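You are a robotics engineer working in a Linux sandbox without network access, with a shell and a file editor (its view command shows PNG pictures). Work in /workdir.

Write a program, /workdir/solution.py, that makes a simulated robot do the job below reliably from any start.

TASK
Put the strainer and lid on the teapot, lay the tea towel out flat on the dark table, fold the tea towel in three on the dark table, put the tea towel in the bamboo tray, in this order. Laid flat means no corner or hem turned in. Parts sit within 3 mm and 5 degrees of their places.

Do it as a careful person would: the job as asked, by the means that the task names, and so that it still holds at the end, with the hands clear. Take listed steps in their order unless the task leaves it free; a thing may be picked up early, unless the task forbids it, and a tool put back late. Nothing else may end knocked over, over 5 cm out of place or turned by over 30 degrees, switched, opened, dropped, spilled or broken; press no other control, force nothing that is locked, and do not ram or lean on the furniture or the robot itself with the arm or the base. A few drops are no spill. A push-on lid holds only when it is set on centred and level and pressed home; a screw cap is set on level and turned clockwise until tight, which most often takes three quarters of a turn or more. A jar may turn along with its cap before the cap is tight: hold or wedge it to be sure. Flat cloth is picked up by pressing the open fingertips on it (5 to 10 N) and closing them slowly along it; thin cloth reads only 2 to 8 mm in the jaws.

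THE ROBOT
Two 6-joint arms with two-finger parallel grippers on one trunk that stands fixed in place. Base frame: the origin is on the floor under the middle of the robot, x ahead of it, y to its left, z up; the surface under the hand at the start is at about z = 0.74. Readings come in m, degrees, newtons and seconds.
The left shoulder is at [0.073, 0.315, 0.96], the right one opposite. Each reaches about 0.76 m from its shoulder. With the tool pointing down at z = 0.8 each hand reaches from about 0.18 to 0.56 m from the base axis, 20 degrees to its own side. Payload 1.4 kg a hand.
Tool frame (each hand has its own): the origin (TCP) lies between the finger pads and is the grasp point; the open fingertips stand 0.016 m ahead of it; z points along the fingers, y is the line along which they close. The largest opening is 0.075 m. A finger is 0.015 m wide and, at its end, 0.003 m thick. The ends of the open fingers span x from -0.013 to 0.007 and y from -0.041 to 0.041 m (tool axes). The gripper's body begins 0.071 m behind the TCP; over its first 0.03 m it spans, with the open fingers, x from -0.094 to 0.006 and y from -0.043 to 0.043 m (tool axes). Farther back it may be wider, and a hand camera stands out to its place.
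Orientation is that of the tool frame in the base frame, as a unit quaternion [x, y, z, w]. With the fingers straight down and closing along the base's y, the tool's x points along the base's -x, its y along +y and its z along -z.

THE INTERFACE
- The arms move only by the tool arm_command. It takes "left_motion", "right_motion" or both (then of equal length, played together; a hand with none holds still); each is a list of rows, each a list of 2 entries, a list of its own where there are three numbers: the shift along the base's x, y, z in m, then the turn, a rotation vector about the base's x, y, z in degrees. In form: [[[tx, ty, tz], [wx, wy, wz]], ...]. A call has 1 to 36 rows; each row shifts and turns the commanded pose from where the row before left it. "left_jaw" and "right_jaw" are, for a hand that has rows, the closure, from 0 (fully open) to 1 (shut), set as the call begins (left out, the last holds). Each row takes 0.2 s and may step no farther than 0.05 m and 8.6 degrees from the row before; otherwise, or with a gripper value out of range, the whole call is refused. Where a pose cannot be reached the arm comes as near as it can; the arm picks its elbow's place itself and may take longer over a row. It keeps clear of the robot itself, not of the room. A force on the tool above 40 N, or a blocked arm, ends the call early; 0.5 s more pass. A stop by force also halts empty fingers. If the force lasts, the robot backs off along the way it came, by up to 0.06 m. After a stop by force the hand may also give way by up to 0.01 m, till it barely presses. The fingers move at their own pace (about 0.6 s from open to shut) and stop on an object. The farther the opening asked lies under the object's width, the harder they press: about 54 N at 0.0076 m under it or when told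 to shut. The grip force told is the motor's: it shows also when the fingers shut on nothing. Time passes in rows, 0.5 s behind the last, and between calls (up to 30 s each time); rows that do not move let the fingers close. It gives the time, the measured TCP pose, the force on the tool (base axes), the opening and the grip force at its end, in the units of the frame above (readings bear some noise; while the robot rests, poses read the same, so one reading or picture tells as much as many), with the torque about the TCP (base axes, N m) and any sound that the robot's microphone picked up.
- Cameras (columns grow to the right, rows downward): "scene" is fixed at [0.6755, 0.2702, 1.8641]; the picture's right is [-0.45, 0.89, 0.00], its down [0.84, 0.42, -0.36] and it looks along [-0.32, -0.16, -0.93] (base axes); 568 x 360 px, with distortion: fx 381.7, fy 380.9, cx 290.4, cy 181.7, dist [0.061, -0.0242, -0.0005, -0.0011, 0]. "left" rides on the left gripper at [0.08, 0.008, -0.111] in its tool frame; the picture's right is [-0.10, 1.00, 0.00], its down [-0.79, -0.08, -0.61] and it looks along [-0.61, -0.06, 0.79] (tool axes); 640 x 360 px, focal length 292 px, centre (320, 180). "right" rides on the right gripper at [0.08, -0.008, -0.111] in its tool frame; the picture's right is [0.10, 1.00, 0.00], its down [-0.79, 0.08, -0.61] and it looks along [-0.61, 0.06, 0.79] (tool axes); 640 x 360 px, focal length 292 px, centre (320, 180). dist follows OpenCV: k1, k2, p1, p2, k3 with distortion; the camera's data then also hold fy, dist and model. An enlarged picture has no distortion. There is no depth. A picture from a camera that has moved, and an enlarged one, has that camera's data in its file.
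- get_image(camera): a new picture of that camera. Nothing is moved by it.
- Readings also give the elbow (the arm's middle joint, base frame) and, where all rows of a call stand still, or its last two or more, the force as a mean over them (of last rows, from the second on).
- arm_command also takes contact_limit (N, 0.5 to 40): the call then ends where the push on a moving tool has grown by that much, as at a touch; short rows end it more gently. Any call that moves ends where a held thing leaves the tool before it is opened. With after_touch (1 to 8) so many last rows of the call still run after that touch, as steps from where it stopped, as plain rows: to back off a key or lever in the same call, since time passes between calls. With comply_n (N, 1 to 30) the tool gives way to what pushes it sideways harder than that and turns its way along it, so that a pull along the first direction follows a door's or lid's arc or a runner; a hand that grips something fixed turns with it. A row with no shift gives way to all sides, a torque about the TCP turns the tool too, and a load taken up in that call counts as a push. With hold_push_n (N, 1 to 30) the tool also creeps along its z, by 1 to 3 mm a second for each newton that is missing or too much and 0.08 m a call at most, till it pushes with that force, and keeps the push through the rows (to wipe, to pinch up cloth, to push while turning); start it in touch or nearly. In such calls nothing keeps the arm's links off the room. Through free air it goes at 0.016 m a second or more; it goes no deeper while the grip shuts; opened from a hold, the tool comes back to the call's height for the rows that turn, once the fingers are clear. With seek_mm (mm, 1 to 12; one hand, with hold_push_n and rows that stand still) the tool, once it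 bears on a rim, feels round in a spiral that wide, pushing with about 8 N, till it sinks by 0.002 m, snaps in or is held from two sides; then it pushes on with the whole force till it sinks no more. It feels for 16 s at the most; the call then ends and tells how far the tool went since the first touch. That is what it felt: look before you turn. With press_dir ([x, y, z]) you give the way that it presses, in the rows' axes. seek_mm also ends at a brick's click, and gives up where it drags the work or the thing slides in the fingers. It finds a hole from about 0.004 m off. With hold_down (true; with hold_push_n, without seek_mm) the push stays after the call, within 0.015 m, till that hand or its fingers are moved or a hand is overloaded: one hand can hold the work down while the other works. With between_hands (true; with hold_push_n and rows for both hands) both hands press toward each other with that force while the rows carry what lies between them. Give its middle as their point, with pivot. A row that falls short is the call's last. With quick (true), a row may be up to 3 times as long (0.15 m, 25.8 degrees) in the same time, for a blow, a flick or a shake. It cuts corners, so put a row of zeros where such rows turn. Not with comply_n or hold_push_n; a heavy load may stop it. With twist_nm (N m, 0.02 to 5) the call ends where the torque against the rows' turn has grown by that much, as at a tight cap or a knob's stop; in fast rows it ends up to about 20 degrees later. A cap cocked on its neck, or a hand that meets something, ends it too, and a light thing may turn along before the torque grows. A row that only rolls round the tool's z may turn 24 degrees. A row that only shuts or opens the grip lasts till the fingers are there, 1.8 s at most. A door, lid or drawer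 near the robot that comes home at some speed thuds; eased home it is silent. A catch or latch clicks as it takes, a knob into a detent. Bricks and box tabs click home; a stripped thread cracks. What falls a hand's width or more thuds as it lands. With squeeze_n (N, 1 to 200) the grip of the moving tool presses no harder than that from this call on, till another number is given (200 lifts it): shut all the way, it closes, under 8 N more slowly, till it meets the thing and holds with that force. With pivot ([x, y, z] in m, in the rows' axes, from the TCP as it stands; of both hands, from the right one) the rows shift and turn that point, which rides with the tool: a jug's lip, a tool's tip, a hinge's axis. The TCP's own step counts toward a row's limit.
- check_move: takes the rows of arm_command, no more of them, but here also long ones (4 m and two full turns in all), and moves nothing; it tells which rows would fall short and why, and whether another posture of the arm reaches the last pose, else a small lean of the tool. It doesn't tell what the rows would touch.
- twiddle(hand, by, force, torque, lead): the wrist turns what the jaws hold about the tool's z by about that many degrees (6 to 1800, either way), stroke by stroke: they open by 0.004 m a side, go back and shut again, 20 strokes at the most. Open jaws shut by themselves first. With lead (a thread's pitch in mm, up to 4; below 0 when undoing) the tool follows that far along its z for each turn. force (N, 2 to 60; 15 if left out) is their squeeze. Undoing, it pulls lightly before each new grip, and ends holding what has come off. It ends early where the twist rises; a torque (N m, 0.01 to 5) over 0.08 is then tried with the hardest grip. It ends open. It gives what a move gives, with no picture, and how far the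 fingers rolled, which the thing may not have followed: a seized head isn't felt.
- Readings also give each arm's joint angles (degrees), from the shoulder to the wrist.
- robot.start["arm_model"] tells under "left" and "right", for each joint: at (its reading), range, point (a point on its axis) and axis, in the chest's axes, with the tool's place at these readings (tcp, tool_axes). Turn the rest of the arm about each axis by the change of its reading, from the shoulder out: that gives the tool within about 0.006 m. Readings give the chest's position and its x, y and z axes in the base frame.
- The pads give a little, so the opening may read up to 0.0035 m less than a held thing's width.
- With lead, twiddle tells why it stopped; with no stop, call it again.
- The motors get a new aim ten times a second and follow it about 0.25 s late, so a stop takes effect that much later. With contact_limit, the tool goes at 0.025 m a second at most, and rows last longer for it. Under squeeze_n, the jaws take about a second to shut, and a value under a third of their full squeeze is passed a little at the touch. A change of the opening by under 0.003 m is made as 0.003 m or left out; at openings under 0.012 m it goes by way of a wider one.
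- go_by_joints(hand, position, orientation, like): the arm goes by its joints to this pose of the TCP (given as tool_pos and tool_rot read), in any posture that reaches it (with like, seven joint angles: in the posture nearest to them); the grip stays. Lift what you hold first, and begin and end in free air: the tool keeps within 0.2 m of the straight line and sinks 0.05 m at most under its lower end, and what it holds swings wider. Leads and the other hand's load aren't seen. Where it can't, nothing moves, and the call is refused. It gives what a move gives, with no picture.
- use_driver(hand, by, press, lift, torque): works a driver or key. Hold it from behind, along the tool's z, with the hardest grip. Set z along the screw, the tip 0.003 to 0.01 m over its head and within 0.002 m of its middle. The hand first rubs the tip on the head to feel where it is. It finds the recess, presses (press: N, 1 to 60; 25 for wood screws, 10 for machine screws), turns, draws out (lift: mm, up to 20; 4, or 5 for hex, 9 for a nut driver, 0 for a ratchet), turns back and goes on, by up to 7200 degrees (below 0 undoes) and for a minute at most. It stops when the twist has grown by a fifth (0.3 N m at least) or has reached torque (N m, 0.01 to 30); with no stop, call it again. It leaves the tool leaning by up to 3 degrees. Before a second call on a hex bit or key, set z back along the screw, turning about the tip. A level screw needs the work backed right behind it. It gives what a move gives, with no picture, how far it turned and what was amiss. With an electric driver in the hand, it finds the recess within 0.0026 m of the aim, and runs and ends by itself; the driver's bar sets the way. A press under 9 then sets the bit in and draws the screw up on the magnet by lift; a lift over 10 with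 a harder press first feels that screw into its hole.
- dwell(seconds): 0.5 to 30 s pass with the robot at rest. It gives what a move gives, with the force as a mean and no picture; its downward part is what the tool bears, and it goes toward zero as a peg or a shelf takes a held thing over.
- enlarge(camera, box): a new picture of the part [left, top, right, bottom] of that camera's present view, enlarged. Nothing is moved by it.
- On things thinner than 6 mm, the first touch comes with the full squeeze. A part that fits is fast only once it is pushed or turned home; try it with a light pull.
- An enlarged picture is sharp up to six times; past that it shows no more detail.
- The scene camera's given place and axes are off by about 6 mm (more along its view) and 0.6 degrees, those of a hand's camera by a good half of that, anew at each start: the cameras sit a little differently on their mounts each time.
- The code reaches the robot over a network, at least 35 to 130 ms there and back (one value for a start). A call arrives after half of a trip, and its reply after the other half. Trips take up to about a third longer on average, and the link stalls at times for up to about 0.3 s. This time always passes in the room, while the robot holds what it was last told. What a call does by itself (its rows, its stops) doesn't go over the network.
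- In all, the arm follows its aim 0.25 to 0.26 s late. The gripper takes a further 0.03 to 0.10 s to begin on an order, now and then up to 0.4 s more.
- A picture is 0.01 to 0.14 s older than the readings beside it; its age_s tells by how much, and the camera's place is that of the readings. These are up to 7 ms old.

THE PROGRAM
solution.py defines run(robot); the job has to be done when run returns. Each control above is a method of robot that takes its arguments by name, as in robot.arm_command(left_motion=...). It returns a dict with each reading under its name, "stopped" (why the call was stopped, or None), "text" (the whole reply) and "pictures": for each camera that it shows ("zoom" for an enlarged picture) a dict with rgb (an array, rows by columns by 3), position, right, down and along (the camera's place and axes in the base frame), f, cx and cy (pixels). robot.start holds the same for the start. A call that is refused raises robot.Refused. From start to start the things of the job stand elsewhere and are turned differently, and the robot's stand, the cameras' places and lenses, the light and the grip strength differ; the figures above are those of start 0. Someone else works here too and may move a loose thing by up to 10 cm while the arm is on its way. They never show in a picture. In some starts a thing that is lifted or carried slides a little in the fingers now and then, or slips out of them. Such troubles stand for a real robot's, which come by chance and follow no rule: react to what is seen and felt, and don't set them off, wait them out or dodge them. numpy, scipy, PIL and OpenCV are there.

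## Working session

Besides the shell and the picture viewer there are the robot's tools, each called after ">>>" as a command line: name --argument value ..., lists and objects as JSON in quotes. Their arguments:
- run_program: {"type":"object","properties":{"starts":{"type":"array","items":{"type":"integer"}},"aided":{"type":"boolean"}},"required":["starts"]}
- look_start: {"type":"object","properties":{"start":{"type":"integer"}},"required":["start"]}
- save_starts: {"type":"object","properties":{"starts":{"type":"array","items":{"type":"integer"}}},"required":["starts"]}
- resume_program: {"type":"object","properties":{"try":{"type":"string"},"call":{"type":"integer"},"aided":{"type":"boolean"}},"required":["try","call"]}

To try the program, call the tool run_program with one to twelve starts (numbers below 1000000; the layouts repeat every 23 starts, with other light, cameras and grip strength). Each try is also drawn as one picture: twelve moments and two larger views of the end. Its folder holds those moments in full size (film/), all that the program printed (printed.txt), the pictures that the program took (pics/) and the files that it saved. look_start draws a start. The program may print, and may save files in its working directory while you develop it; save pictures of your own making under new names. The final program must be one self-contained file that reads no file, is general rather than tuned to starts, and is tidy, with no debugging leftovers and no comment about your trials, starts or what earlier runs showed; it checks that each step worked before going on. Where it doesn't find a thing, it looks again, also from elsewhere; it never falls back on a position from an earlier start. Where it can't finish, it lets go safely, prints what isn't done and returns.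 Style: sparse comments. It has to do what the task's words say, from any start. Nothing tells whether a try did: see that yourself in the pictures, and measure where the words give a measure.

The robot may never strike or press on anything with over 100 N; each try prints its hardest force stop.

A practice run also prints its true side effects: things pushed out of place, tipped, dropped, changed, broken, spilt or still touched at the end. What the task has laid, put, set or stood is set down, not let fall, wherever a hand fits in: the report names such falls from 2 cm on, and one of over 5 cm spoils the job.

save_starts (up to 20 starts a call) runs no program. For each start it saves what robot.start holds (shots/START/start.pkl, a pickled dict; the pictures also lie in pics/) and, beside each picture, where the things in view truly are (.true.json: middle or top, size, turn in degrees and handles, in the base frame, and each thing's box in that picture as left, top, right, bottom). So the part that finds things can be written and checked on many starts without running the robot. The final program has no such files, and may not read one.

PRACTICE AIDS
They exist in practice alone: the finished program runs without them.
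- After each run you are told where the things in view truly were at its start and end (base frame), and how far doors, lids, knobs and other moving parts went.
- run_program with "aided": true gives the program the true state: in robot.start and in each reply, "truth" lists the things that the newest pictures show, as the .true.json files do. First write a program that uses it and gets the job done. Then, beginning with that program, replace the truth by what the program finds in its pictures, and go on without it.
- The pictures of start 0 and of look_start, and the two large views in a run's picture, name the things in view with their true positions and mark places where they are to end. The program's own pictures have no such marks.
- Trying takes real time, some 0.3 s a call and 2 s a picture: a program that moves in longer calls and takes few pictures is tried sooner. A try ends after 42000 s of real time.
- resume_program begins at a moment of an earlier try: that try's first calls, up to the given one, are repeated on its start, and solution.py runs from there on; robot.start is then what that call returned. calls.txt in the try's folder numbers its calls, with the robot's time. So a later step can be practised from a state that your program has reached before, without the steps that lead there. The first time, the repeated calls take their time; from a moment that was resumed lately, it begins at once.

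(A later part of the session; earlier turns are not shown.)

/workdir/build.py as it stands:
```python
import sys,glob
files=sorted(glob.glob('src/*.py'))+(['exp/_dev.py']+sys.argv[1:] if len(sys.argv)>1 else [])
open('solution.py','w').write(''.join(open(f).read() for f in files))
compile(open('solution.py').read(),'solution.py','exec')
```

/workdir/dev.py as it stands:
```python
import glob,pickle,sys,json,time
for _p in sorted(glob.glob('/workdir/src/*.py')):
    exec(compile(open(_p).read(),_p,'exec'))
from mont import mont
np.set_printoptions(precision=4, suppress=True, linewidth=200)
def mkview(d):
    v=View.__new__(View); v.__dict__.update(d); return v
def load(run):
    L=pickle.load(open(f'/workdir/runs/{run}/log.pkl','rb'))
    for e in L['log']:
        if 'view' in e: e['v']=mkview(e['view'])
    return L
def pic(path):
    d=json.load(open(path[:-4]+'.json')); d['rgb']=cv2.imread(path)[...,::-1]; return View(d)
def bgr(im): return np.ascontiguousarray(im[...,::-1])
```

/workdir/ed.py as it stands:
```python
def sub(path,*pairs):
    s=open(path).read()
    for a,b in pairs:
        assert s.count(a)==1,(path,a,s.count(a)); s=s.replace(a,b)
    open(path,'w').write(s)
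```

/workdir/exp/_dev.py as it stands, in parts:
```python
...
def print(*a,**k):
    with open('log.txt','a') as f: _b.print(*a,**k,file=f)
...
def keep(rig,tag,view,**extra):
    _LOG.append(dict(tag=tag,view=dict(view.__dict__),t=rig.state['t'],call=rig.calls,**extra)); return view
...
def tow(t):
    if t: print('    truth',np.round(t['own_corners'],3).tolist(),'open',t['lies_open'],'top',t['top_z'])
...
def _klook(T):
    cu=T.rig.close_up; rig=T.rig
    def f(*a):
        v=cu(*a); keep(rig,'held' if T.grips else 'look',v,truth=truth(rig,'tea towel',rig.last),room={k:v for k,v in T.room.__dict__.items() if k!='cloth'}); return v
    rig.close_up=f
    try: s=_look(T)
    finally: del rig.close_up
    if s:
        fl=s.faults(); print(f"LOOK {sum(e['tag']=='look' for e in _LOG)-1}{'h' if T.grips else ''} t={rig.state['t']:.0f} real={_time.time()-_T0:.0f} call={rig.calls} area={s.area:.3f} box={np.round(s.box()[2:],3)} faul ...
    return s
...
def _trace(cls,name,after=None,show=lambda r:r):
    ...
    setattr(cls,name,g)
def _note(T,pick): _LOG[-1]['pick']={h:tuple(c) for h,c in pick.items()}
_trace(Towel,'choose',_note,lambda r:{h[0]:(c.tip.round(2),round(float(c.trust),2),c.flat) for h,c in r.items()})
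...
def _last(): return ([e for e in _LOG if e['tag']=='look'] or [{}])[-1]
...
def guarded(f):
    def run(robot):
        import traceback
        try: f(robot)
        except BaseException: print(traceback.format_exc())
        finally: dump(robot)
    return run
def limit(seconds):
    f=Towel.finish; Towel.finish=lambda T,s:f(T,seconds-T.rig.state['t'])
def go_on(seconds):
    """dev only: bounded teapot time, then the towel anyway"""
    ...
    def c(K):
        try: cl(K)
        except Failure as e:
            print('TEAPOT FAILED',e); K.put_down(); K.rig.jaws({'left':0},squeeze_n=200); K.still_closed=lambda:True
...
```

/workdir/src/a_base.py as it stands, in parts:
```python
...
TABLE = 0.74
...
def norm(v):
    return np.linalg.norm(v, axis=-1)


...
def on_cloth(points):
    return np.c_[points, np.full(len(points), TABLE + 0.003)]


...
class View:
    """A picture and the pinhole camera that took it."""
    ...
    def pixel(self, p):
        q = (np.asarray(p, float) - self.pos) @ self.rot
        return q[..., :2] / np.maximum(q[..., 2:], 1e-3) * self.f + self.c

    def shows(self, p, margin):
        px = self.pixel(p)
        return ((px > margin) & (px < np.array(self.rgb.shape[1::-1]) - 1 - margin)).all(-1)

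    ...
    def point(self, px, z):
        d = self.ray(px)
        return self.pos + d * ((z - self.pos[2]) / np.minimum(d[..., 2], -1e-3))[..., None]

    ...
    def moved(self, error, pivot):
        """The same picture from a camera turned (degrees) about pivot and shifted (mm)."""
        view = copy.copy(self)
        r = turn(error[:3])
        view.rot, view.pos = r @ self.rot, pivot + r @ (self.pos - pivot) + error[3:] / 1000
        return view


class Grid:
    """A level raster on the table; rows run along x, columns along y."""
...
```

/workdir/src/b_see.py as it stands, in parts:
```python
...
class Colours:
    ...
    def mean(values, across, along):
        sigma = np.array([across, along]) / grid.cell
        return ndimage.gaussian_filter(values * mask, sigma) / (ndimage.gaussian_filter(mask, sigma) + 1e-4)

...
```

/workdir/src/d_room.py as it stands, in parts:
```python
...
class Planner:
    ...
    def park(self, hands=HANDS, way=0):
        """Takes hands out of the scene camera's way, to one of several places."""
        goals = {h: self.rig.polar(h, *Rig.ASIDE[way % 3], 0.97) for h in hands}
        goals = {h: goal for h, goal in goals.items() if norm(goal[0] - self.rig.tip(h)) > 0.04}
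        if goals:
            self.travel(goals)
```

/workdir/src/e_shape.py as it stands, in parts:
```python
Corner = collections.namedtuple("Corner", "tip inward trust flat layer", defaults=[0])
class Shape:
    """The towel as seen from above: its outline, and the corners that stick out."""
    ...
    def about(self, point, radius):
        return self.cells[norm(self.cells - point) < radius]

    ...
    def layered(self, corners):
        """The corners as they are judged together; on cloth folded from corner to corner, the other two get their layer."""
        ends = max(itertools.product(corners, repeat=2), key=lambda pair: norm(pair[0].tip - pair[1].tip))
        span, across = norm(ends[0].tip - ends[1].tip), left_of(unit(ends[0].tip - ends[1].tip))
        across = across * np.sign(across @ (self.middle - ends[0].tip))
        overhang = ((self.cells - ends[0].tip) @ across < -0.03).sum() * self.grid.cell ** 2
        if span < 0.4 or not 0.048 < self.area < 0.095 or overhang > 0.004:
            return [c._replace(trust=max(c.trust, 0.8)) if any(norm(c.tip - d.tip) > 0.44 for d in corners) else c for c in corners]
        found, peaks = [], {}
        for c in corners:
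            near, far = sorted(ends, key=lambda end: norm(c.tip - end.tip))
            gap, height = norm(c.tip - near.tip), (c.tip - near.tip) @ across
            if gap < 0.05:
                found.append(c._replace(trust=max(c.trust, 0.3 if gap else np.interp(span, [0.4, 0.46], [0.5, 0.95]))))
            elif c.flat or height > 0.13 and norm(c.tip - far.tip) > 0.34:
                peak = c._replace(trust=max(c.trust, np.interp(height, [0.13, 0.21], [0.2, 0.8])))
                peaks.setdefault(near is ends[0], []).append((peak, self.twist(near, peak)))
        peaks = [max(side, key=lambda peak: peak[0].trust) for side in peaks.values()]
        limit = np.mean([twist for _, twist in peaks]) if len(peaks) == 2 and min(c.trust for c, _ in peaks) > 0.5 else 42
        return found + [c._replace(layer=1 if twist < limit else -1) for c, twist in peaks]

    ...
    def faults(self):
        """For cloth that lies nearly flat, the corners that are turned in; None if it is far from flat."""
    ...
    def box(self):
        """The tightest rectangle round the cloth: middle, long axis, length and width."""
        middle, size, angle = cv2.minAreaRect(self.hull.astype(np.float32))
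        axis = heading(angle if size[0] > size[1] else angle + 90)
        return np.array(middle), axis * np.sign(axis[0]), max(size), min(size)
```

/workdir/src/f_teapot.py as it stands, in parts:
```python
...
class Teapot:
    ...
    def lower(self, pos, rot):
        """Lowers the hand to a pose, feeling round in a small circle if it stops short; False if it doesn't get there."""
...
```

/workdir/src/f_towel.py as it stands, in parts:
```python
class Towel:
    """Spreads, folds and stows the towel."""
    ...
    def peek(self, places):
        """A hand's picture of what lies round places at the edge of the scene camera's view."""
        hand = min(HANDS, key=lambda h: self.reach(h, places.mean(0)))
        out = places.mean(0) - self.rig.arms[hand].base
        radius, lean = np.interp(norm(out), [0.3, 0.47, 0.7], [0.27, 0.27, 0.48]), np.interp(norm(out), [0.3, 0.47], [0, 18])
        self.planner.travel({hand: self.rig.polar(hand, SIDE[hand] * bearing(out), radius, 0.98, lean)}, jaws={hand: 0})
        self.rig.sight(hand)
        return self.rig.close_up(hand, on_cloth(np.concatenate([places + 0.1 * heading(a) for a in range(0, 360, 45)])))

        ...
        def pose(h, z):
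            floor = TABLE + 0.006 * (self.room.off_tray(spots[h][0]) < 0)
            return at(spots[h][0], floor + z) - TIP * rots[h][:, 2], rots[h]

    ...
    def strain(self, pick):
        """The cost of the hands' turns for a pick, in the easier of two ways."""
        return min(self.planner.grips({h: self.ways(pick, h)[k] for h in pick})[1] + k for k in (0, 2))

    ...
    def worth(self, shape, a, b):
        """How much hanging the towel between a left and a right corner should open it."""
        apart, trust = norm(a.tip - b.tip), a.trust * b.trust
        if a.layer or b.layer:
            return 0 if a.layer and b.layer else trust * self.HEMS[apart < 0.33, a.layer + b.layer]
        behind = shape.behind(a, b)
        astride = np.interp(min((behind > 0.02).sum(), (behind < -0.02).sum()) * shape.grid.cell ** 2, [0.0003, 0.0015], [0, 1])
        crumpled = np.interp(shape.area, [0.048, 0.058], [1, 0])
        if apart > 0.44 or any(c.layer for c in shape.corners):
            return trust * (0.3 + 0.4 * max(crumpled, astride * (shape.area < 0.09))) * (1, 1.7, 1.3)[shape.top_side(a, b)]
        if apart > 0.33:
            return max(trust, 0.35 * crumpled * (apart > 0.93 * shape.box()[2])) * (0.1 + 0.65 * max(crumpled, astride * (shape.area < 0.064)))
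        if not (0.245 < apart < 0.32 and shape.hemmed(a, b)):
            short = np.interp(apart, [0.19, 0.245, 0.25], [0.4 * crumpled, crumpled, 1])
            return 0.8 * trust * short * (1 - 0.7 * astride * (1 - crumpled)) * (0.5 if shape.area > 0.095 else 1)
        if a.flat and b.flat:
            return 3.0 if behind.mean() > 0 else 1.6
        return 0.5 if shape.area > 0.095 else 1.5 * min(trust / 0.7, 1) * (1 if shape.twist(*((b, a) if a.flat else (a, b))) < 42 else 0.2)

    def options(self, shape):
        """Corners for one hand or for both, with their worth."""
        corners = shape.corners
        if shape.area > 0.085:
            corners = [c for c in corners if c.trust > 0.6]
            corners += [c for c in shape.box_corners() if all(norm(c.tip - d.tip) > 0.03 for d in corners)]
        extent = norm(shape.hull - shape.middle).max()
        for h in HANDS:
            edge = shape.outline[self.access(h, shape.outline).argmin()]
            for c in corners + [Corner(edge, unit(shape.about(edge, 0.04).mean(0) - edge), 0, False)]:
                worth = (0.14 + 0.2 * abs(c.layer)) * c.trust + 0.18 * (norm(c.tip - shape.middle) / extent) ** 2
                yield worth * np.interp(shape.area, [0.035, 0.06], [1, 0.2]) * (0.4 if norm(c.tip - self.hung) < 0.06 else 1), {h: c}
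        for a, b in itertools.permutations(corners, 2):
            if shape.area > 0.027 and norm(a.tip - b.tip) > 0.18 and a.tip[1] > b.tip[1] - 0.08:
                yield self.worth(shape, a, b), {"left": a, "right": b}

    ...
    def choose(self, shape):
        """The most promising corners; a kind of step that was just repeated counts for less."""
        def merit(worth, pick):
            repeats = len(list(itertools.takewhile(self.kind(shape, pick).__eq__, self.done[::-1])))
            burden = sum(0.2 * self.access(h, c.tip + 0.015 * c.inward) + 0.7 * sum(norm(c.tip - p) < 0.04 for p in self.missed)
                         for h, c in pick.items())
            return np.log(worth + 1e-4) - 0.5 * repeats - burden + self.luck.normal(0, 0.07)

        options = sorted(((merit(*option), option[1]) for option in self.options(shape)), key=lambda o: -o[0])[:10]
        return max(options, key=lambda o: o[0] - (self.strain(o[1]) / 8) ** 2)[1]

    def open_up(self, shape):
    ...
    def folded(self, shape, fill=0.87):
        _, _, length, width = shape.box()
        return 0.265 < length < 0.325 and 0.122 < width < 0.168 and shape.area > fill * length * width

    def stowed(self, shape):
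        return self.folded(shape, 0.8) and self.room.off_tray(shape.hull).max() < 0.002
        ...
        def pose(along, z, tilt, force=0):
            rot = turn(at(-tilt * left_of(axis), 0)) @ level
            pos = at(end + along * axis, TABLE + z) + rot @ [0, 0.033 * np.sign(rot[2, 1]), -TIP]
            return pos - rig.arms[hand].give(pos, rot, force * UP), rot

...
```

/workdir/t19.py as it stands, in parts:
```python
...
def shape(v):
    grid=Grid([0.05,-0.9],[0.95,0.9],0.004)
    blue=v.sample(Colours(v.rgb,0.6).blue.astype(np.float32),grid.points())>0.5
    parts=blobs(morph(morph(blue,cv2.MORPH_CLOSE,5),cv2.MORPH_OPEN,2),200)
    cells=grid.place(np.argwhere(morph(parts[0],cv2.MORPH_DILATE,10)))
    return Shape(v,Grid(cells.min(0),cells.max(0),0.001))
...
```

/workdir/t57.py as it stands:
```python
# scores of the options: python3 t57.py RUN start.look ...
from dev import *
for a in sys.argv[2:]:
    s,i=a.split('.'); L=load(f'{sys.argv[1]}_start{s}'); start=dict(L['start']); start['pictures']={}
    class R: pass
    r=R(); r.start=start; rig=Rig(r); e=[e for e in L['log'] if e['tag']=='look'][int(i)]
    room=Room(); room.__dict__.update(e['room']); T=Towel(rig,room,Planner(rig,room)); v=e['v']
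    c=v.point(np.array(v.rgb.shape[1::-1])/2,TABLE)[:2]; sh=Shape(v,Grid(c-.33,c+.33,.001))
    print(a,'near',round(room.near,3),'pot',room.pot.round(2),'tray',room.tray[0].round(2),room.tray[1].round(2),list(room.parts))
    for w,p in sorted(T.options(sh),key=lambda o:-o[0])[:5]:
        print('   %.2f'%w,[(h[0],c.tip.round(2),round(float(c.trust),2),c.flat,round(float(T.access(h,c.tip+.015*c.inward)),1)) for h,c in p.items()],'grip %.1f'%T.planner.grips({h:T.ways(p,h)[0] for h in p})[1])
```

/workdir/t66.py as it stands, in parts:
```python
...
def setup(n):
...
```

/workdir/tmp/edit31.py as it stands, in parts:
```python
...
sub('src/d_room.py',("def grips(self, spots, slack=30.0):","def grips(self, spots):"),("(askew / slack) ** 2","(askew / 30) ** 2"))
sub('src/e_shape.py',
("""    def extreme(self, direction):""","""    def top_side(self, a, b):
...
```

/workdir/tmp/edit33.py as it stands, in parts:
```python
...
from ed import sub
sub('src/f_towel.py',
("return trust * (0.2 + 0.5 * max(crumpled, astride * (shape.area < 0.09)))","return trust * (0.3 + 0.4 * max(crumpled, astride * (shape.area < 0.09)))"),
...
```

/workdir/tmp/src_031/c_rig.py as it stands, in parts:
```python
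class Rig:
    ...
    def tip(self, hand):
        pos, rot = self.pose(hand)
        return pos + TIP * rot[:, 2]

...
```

View /workdir/tmp/m.png

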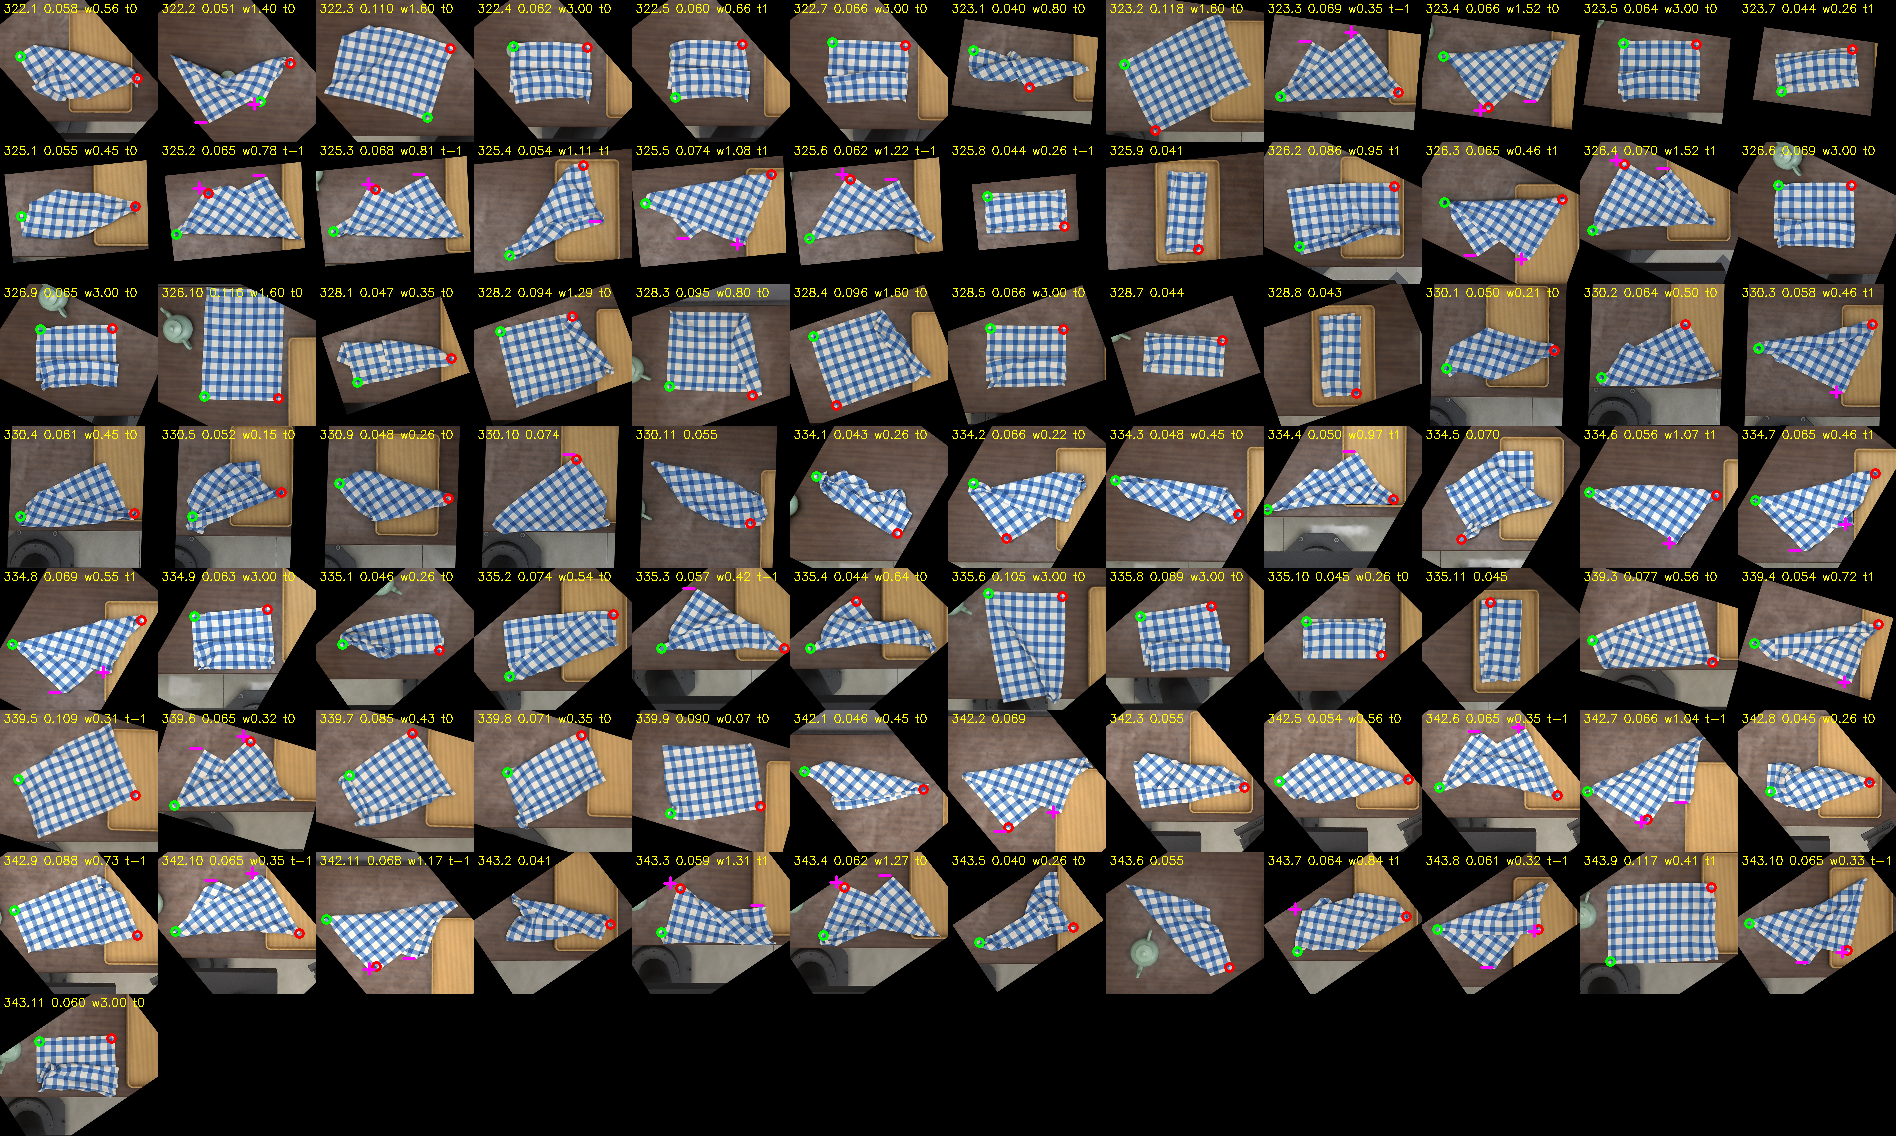

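```bash
cd /workdir; python3 t57.py 031 322.5 342.4 330.2 334.2; grep -n -A12 "LOOK 4 " runs/031_start322/log.txt | cut -c1-170 | sed 's/np.float64//g; s/array//g'; C=4 W=420 python3 t77.py 031 322.4 322.5 330.2 334.2
```

```text
322.5 near 0.186 pot [0.4  0.52] tray [ 0.41 -0.31] [ 1.   -0.01] []
   0.66 [('l', array([0.28, 0.14]), 1.0, True, 0.0), ('r', array([ 0.49, -0.12]), 0.89, True, 0.1)] grip 0.2
   0.57 [('l', array([0.28, 0.14]), 1.0, True, 0.0), ('r', array([ 0.27, -0.13]), 0.71, False, 0.0)] grip 0.1
   0.45 [('l', array([0.48, 0.15]), 0.63, False, 0.1), ('r', array([ 0.49, -0.12]), 0.89, True, 0.1)] grip 0.3
   0.34 [('l', array([0.48, 0.15]), 0.63, False, 0.1), ('r', array([ 0.27, -0.13]), 0.71, False, 0.0)] grip 0.2
   0.07 [('l', array([0.32, 0.16]), 0.1, False, 0.0), ('r', array([ 0.49, -0.12]), 0.89, True, 0.1)] grip 0.2
342.4 near 0.186 pot [0.39 0.02] tray [ 0.4  -0.52] [ 1.   -0.02] []
   3.00 [('l', array([ 0.59, -0.48]), 0.8, True, 48.7), ('r', array([ 0.31, -0.53]), 1.0, True, 0.0)] grip 1238.7
   1.60 [('l', array([ 0.31, -0.53]), 1.0, True, 33.1), ('r', array([ 0.59, -0.48]), 0.8, True, 1.1)] grip 939.1
   0.50 [('l', array([ 0.53, -0.08]), 0.99, True, 3.8), ('r', array([ 0.25, -0.14]), 0.8, False, 0.3)] grip 8.7
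   0.50 [('l', array([ 0.53, -0.08]), 0.99, True, 3.8), ('r', array([ 0.27, -0.13]), 0.8, False, 0.0)] grip 8.2
   0.50 [('l', array([ 0.25, -0.14]), 0.8, False, 0.5), ('r', array([ 0.53, -0.08]), 0.99, True, 0.1)] grip 136.7
330.2 near 0.298 pot [0.55 0.24] tray [ 0.51 -0.34] [ 1.   -0.02] []
   0.60 [('l', array([0.3 , 0.03]), 0.8, False, 0.1), ('r', array([ 0.54, -0.29]), 1.0, True, 0.1)] grip 0.0
   0.50 [('l', array([0.34, 0.04]), 0.8, False, 0.0), ('r', array([ 0.54, -0.29]), 1.0, True, 0.1)] grip 0.1
   0.45 [('l', array([0.34, 0.04]), 0.8, False, 0.0), ('r', array([ 0.36, -0.42]), 0.8, False, 0.1)] grip 4.3
   0.45 [('l', array([0.34, 0.04]), 0.8, False, 0.0), ('r', array([ 0.33, -0.41]), 0.8, False, 0.3)] grip 12.1
   0.45 [('l', array([0.3 , 0.03]), 0.8, False, 0.1), ('r', array([ 0.36, -0.42]), 0.8, False, 0.1)] grip 4.1
334.2 near 0.3 pot [0.5  0.41] tray [ 0.52 -0.31] [1. 0.] []
   0.22 [('l', array([0.6 , 0.12]), 1.0, True, 0.7), ('r', array([0.37, 0.  ]), 0.41, False, 0.1)] grip 6.8
   0.11 [('l', array([0.6 , 0.12]), 1.0, True, 0.7), ('r', array([ 0.37, -0.02]), 0.46, False, 0.1)] grip 6.8
   0.09 [('l', array([0.6 , 0.12]), 1.0, True, 0.7), ('r', array([ 0.44, -0.23]), 0.94, True, 0.0)] grip 1.3
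   0.06 [('l', array([0.6 , 0.12]), 1.0, True, 0.7)] grip 0.5
   0.06 [('r', array([0.6 , 0.12]), 1.0, True, 6.7)] grip 20.1
150:LOOK 4 t=348 real=3577 call=230 area=0.062 box=[0.305 0.229] faults=None 
151-    truth [[0.493, 0.148, 0.78], [0.489, -0.133, 0.746], [0.274, -0.129, 0.753], [0.272, 0.139, 0.741]] open 0.5 top 0.782
152-   choose -> {'l': (([0.49, 0.16]), 1.0, True), 'r': (([ 0.49, -0.13]), 1.0, True)} t 348.4
153-    SHUT l z=0.754 F=18 lean=3 open=38 w=0.0 (15, 90, 0.5, True)
154-    SHUT r z=0.738 F=10 lean=2 open=37 w=0.0 (15, 90, 0.5, True)
155-    SHUT l z=0.754 F=14 lean=3 open=38 w=0.0 (17, 65, 0.5, True)
156-    SHUT r z=0.737 F=8 lean=2 open=38 w=2.2 (17, 65, 0.5, True)
157-    SHUT l z=0.754 F=13 lean=2 open=38 w=0.0 (14, 45, 0.5, True)
158-    SHUT l z=0.739 F=7 lean=2 open=52 w=0.0 (17, 90, 0.3, True)
159-LOOK 5 t=383 real=4178 call=253 area=0.060 box=[0.305 0.226] faults=None 
160-    truth [[0.483, 0.145, 0.76], [0.498, -0.123, 0.745], [0.277, -0.135, 0.756], [0.281, 0.141, 0.742]] open 0.49 top 0.787
161-   choose -> {'l': (([0.48, 0.15]), 0.79, True), 'r': (([ 0.49, -0.12]), 0.88, True)} t 383.1
162-    SHUT l z=0.739 F=10 lean=2 open=38 w=1.5 (15, 90, 0.5, True)
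```

View /workdir/tmp/m.png

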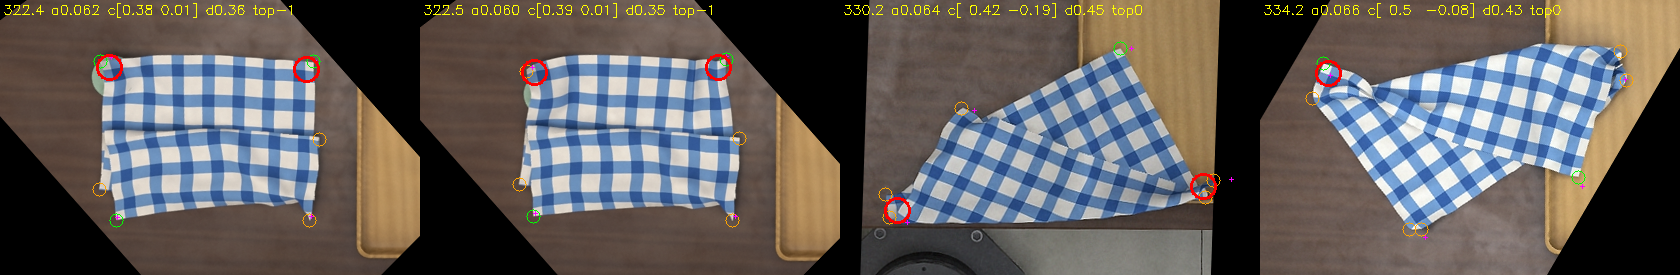

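```bash
cd /workdir; python3 - <<'E'
from ed import sub
sub('src/e_shape.py',("@ across < -0.03).sum()","@ across < -0.04).sum()"))
sub('src/f_towel.py',("""        options = sorted(((merit(*option), option[1]) for option in self.options(shape)), key=lambda o: -o[0])[:10]
        return max(options, key=lambda o: o[0] - (self.strain(o[1]) / 8) ** 2)[1]
""","""        most, best = -np.inf, None
        for value, pick in sorted(((merit(*option), option[1]) for option in self.options(shape)), key=lambda o: -o[0]):
            if value > most and (value := value - (self.strain(pick) / 8) ** 2) > most:
                most, best = value, pick
        return best
"""),("""            return max(trust, 0.35 * crumpled * (apart > 0.93 * shape.box()[2])) * (0.1 + 0.65 * max(crumpled, astride * (shape.area < 0.064)))
""","""            _, _, length, width = shape.box()
            twisted = astride * (shape.area < min(0.064, 0.8 * length * width))
            return max(trust, 0.35 * crumpled * (apart > 0.93 * length)) * (0.1 + 0.65 * max(crumpled, twisted))
"""))
E
time LO=.04 HI=.13 R=1: W=135 C=14 python3 t41.py 022 299 301 303 306 307 309 312 313 318 319 320
```

```text
real	0m15.960s
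user	0m29.421s
sys	0m0.861s
```

View /workdir/tmp/m.png

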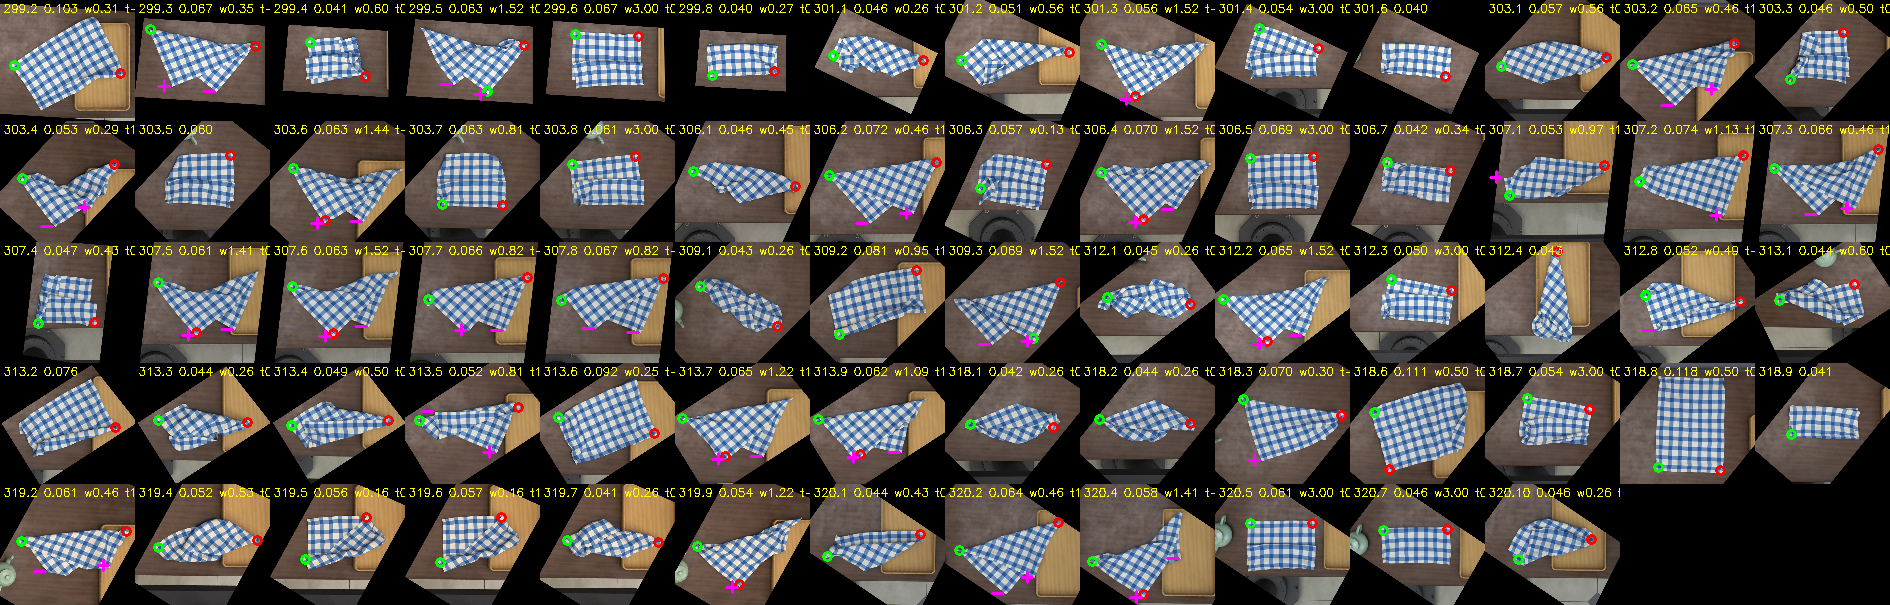

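```bash
cd /workdir; python3 - <<'E'
from ed import sub
sub('src/f_towel.py',("""        corners = shape.corners
        if shape.area > 0.085:
            corners = [c for c in corners if c.trust > 0.6]
""","""        corners = [c for c in shape.corners if c.trust > 0.6 or shape.area < 0.085]
        if shape.area > 0.07 and not any(c.layer for c in corners):
"""))
E
cat > t84.py <<'E'
from t66 import *
import dev
L=[e for e in dev.load('031_start335')['log'] if e['tag']=='look']; v=View.__new__(View); v.__dict__.update(L[9]['view'])
o=copy.copy(v); o.rgb=np.clip(v.rgb*np.array([.8,.82,.9]),0,255).astype(np.uint8); o=o.moved(np.array([0,0,1.,7,-5,0]),o.pos)
v.rgb=v.rgb[:-70].copy(); c=v.point(np.array([284,180]),TABLE)[:2]; G=Grid(c-.33,c+.33,.001); S=Shape(v,G); print(S.area,S.faults())
cut=S.outline[~v.shows(on_cloth(S.outline),3)]; t=time.time(); w=widened(v,o,on_cloth(S.about(cut[len(cut)//2],.07)[::7])); S=Shape(w,G); print(len(cut),S.area,S.faults(),time.time()-t)
rig,room,P,T,W=setup(4); rig.sight=lambda h:None
def cu(h,pts):
    whole,then=rig.first[h]; pos,rot=rig.pose(h); return h,whole.pixel(then[0]+((pts.mean(0)-pos)@rot)@then[1].T).round()
rig.close_up=cu
for p in [(.75,-.15),(.8,.1),(.72,.25),(.55,-.5),(.3,-.6),(.25,-.3),(.3,0),(.6,.5),(.85,-.2)]:
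    W.clear()
    with contextlib.redirect_stdout(io.StringIO()): r=T.peek(np.array([p]))
    print(p,r,np.min(W,0).round(2),rig.tip(r[0]).round(2)); P.park()
E
python3 t84.py 2>&1 | tail -14; cat > exp/e21.py <<'E'
limit(620); go_on(260)
for _n in ('lay_end','lay_peaks','scoop'): _trace(Towel,_n)
_lp=Towel.lay_peaks
def _klp(T,span,top): print('    TOP',top); return _lp(T,span,top)
Towel.lay_peaks=_klp
_wid=widened
def widened(v,o,s):
    w=_wid(v,o,s); keep(_RIG[0],'peek',o); e=_last(); e['cut']=e['view']; e['view']=dict(w.__dict__); print('    PEEK'); return w
run=guarded(_run)
E
python3 - <<'E'
from ed import sub
sub('/workdir/exp/_dev.py',("""        v=cu(*a); keep(""","""        v=cu(*a)
        if a[0]!='scene': return v
        keep("""),("tow(_LOG[-1]['truth'])","tow([e for e in _LOG if 'room' in e][-1]['truth'])"),("def _note(T,pick): _LOG[-1]['pick']=","def _note(T,pick): _last()['pick']="))
E
python3 build.py exp/e21.py; python3 t34.py 4 2>&1 | tail -8 | cut -c1-200;  python3 t34.py 4 x 2>&1 | tail -5 | cut -c1-200; tail -5 log.txt | cut -c1-200
```

```text
(0.72, 0.25) ('left', array([328., 124.])) [0.89 9.21 0.14] [0.5  0.27 0.98]
left 10 [0.187 0.538 0.986] [-0. -0. -1.] margin 9.2
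(0.55, -0.5) ('right', array([312., 118.])) [ 1.   10.48  0.15] [ 0.36 -0.42  0.98]
right 6 [ 0.187 -0.538  0.986] [ 0. -0. -1.] margin 10.5
(0.3, -0.6) ('right', array([315.,  99.])) [ 1.1  10.48  0.15] [ 0.23 -0.51  0.98]
right 2 [ 0.187 -0.538  0.986] [ 0.  0. -1.] margin 10.5
(0.25, -0.3) ('right', array([328., -46.])) [0.89 8.19 0.14] [ 0.33 -0.3   0.98]
right 8 [ 0.187 -0.538  0.986] [ 0.  0. -1.] margin 9.0
(0.3, 0) ('left', array([325., 100.])) [0.66 9.3  0.12] [0.23 0.09 0.98]
left 17 [0.187 0.538 0.986] [ 0. -0. -1.] margin 9.3
(0.6, 0.5) ('left', array([327., 120.])) [ 1.02 10.48  0.15] [0.4  0.43 0.98]
left 6 [0.187 0.538 0.986] [-0.  0. -1.] margin 10.5
(0.85, -0.2) ('right', array([308., 162.])) [0.88 5.32 0.15] [ 0.54 -0.24  0.98]
right 11 [ 0.187 -0.538  0.986] [-0.  0. -1.] margin 10.5
  File "solution.py", line 1482, in find
    if shape := self.look():
                ~~~~~~~~~^^
  File "/workdir/t34.py", line 38, in look
    r,i=seq.pop(0); v=load(r)['log'][i]['v']; t=time.time(); s=g['Shape'](v,Grid([.15,-.65],[.85,.35],.001)); fl=s.faults()
        ~~~~~~~^^^
IndexError: pop from empty list

   survey -> None t 65.40000000000003
     {'lid': array([0.2589, 0.4543, 0.775 ])} [0.6267 0.1568]
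   locate MISHAP t 65.40000000000003
   still_closed -> False t 65.40000000000003
Done: the teapot is closed and the folded tea towel lies in the tray.tail: cannot open 'log.txt' for reading: No such file or directory
```

```bash
cd /workdir; python3 - <<'E'
from ed import sub
sub('src/f_towel.py',("np.interp(norm(out), [0.3, 0.47, 0.7], [0.27, 0.27, 0.48]), np.interp(norm(out), [0.3, 0.47], [0, 18])","np.interp(norm(out), [0.47, 0.7], [0.27, 0.48]), np.interp(norm(out), [0.18, 0.3, 0.47], [-24, 0, 18])"))
E
python3 build.py exp/e21.py; python3 t84.py 2>&1 | grep -v margin | head -12; python3 t34.py 4 2>&1 | grep -v "margin\|^ *File\|^    " | tail -22 | cut -c1-160
```

```text
0.117182 [Corner(tip=array([0.6504, 0.1314]), inward=array([-0.6687, -0.7436]), trust=0.6, flat=False, layer=0)]
132 0.12303099999999999 [] 0.3988163471221924
(0.75, -0.15) ('right', array([311., 127.])) [0.3  5.32 0.17] [ 0.53 -0.2   0.98]
(0.8, 0.1) ('left', array([330., 152.])) [0.81 5.35 0.14] [0.52 0.17 0.98]
(0.72, 0.25) ('left', array([328., 124.])) [0.89 9.21 0.14] [0.5  0.27 0.98]
(0.55, -0.5) ('right', array([312., 118.])) [ 1.   10.48  0.15] [ 0.36 -0.42  0.98]
(0.3, -0.6) ('right', array([315.,  99.])) [ 1.1  10.48  0.15] [ 0.23 -0.51  0.98]
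(0.25, -0.3) ('right', array([319.,  52.])) [  0.91 -13.49   0.13] [ 0.33 -0.3   0.98]
(0.3, 0) ('left', array([325., 100.])) [0.66 9.3  0.12] [0.23 0.09 0.98]
(0.6, 0.5) ('left', array([327., 120.])) [ 1.02 10.49  0.15] [0.4  0.43 0.98]
(0.85, -0.2) ('right', array([308., 162.])) [0.88 5.32 0.15] [ 0.54 -0.24  0.98]
   lay -> None t 300.9999999999996
   lay_peaks -> None t 300.9999999999996
LOOK 015_start9 9 0.046 [0.314 0.22 ] None False False cpu 27
   choose -> {'l': (array([0.52, 0.02]), 1.0, True), 'r': (array([ 0.29, -0.14]), 0.33, False)} t 305.9999999999996
   stretch -> 0.448 t 322.7999999999998
   lay -> None t 329.9999999999999
   lay_peaks -> None t 329.9999999999999
LOOK 015_start9 15 0.021 [0.206 0.135] None False False cpu 30
   choose -> {'r': (array([ 0.57, -0.43]), 0.42, False)} t 334.5999999999999
   lay -> None t 353.60000000000014
   trail_out -> None t 353.60000000000014
LOOK 016_start9 6 0.031 [0.312 0.104] None False False cpu 31
   choose -> {'r': (array([ 0.31, -0.13]), 0.26, False)} t 356.40000000000015
   lay -> None t 374.80000000000035
   trail_out -> None t 374.80000000000035
LOOK 016_start9 13 0.043 [0.334 0.183] None False False cpu 32
   choose -> {'r': (array([ 0.31, -0.34]), 0.8, True)} t 379.2000000000004
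   lay -> None t 397.20000000000056
   trail_out -> None t 397.20000000000056
Traceback (most recent call last):
IndexError: pop from empty list
```

```bash
cd /workdir; python3 - <<'E'
from ed import sub
sub('src/f_towel.py',("np.interp(norm(out), [0.47, 0.7], [0.27, 0.48]), np.interp(norm(out), [0.18, 0.3, 0.47], [-24, 0, 18])","np.interp(norm(out), [0.2, 0.47, 0.7], [0.22, 0.27, 0.48]), np.interp(norm(out), [0.3, 0.47], [0, 18])"))
E
python3 build.py exp/e21.py; python3 t84.py 2>&1 | grep -v margin | sed -n 7,9p; rm -rf tmp/src_032; cp -r src tmp/src_032
```

```text
(0.3, -0.6) ('right', array([314., 109.])) [ 1.09 10.26  0.15] [ 0.22 -0.5   0.98]
(0.25, -0.3) ('right', array([323.,  12.])) [0.88 8.94 0.13] [ 0.28 -0.3   0.98]
(0.3, 0) ('left', array([326., 110.])) [0.67 8.69 0.12] [0.22 0.1  0.98]
```

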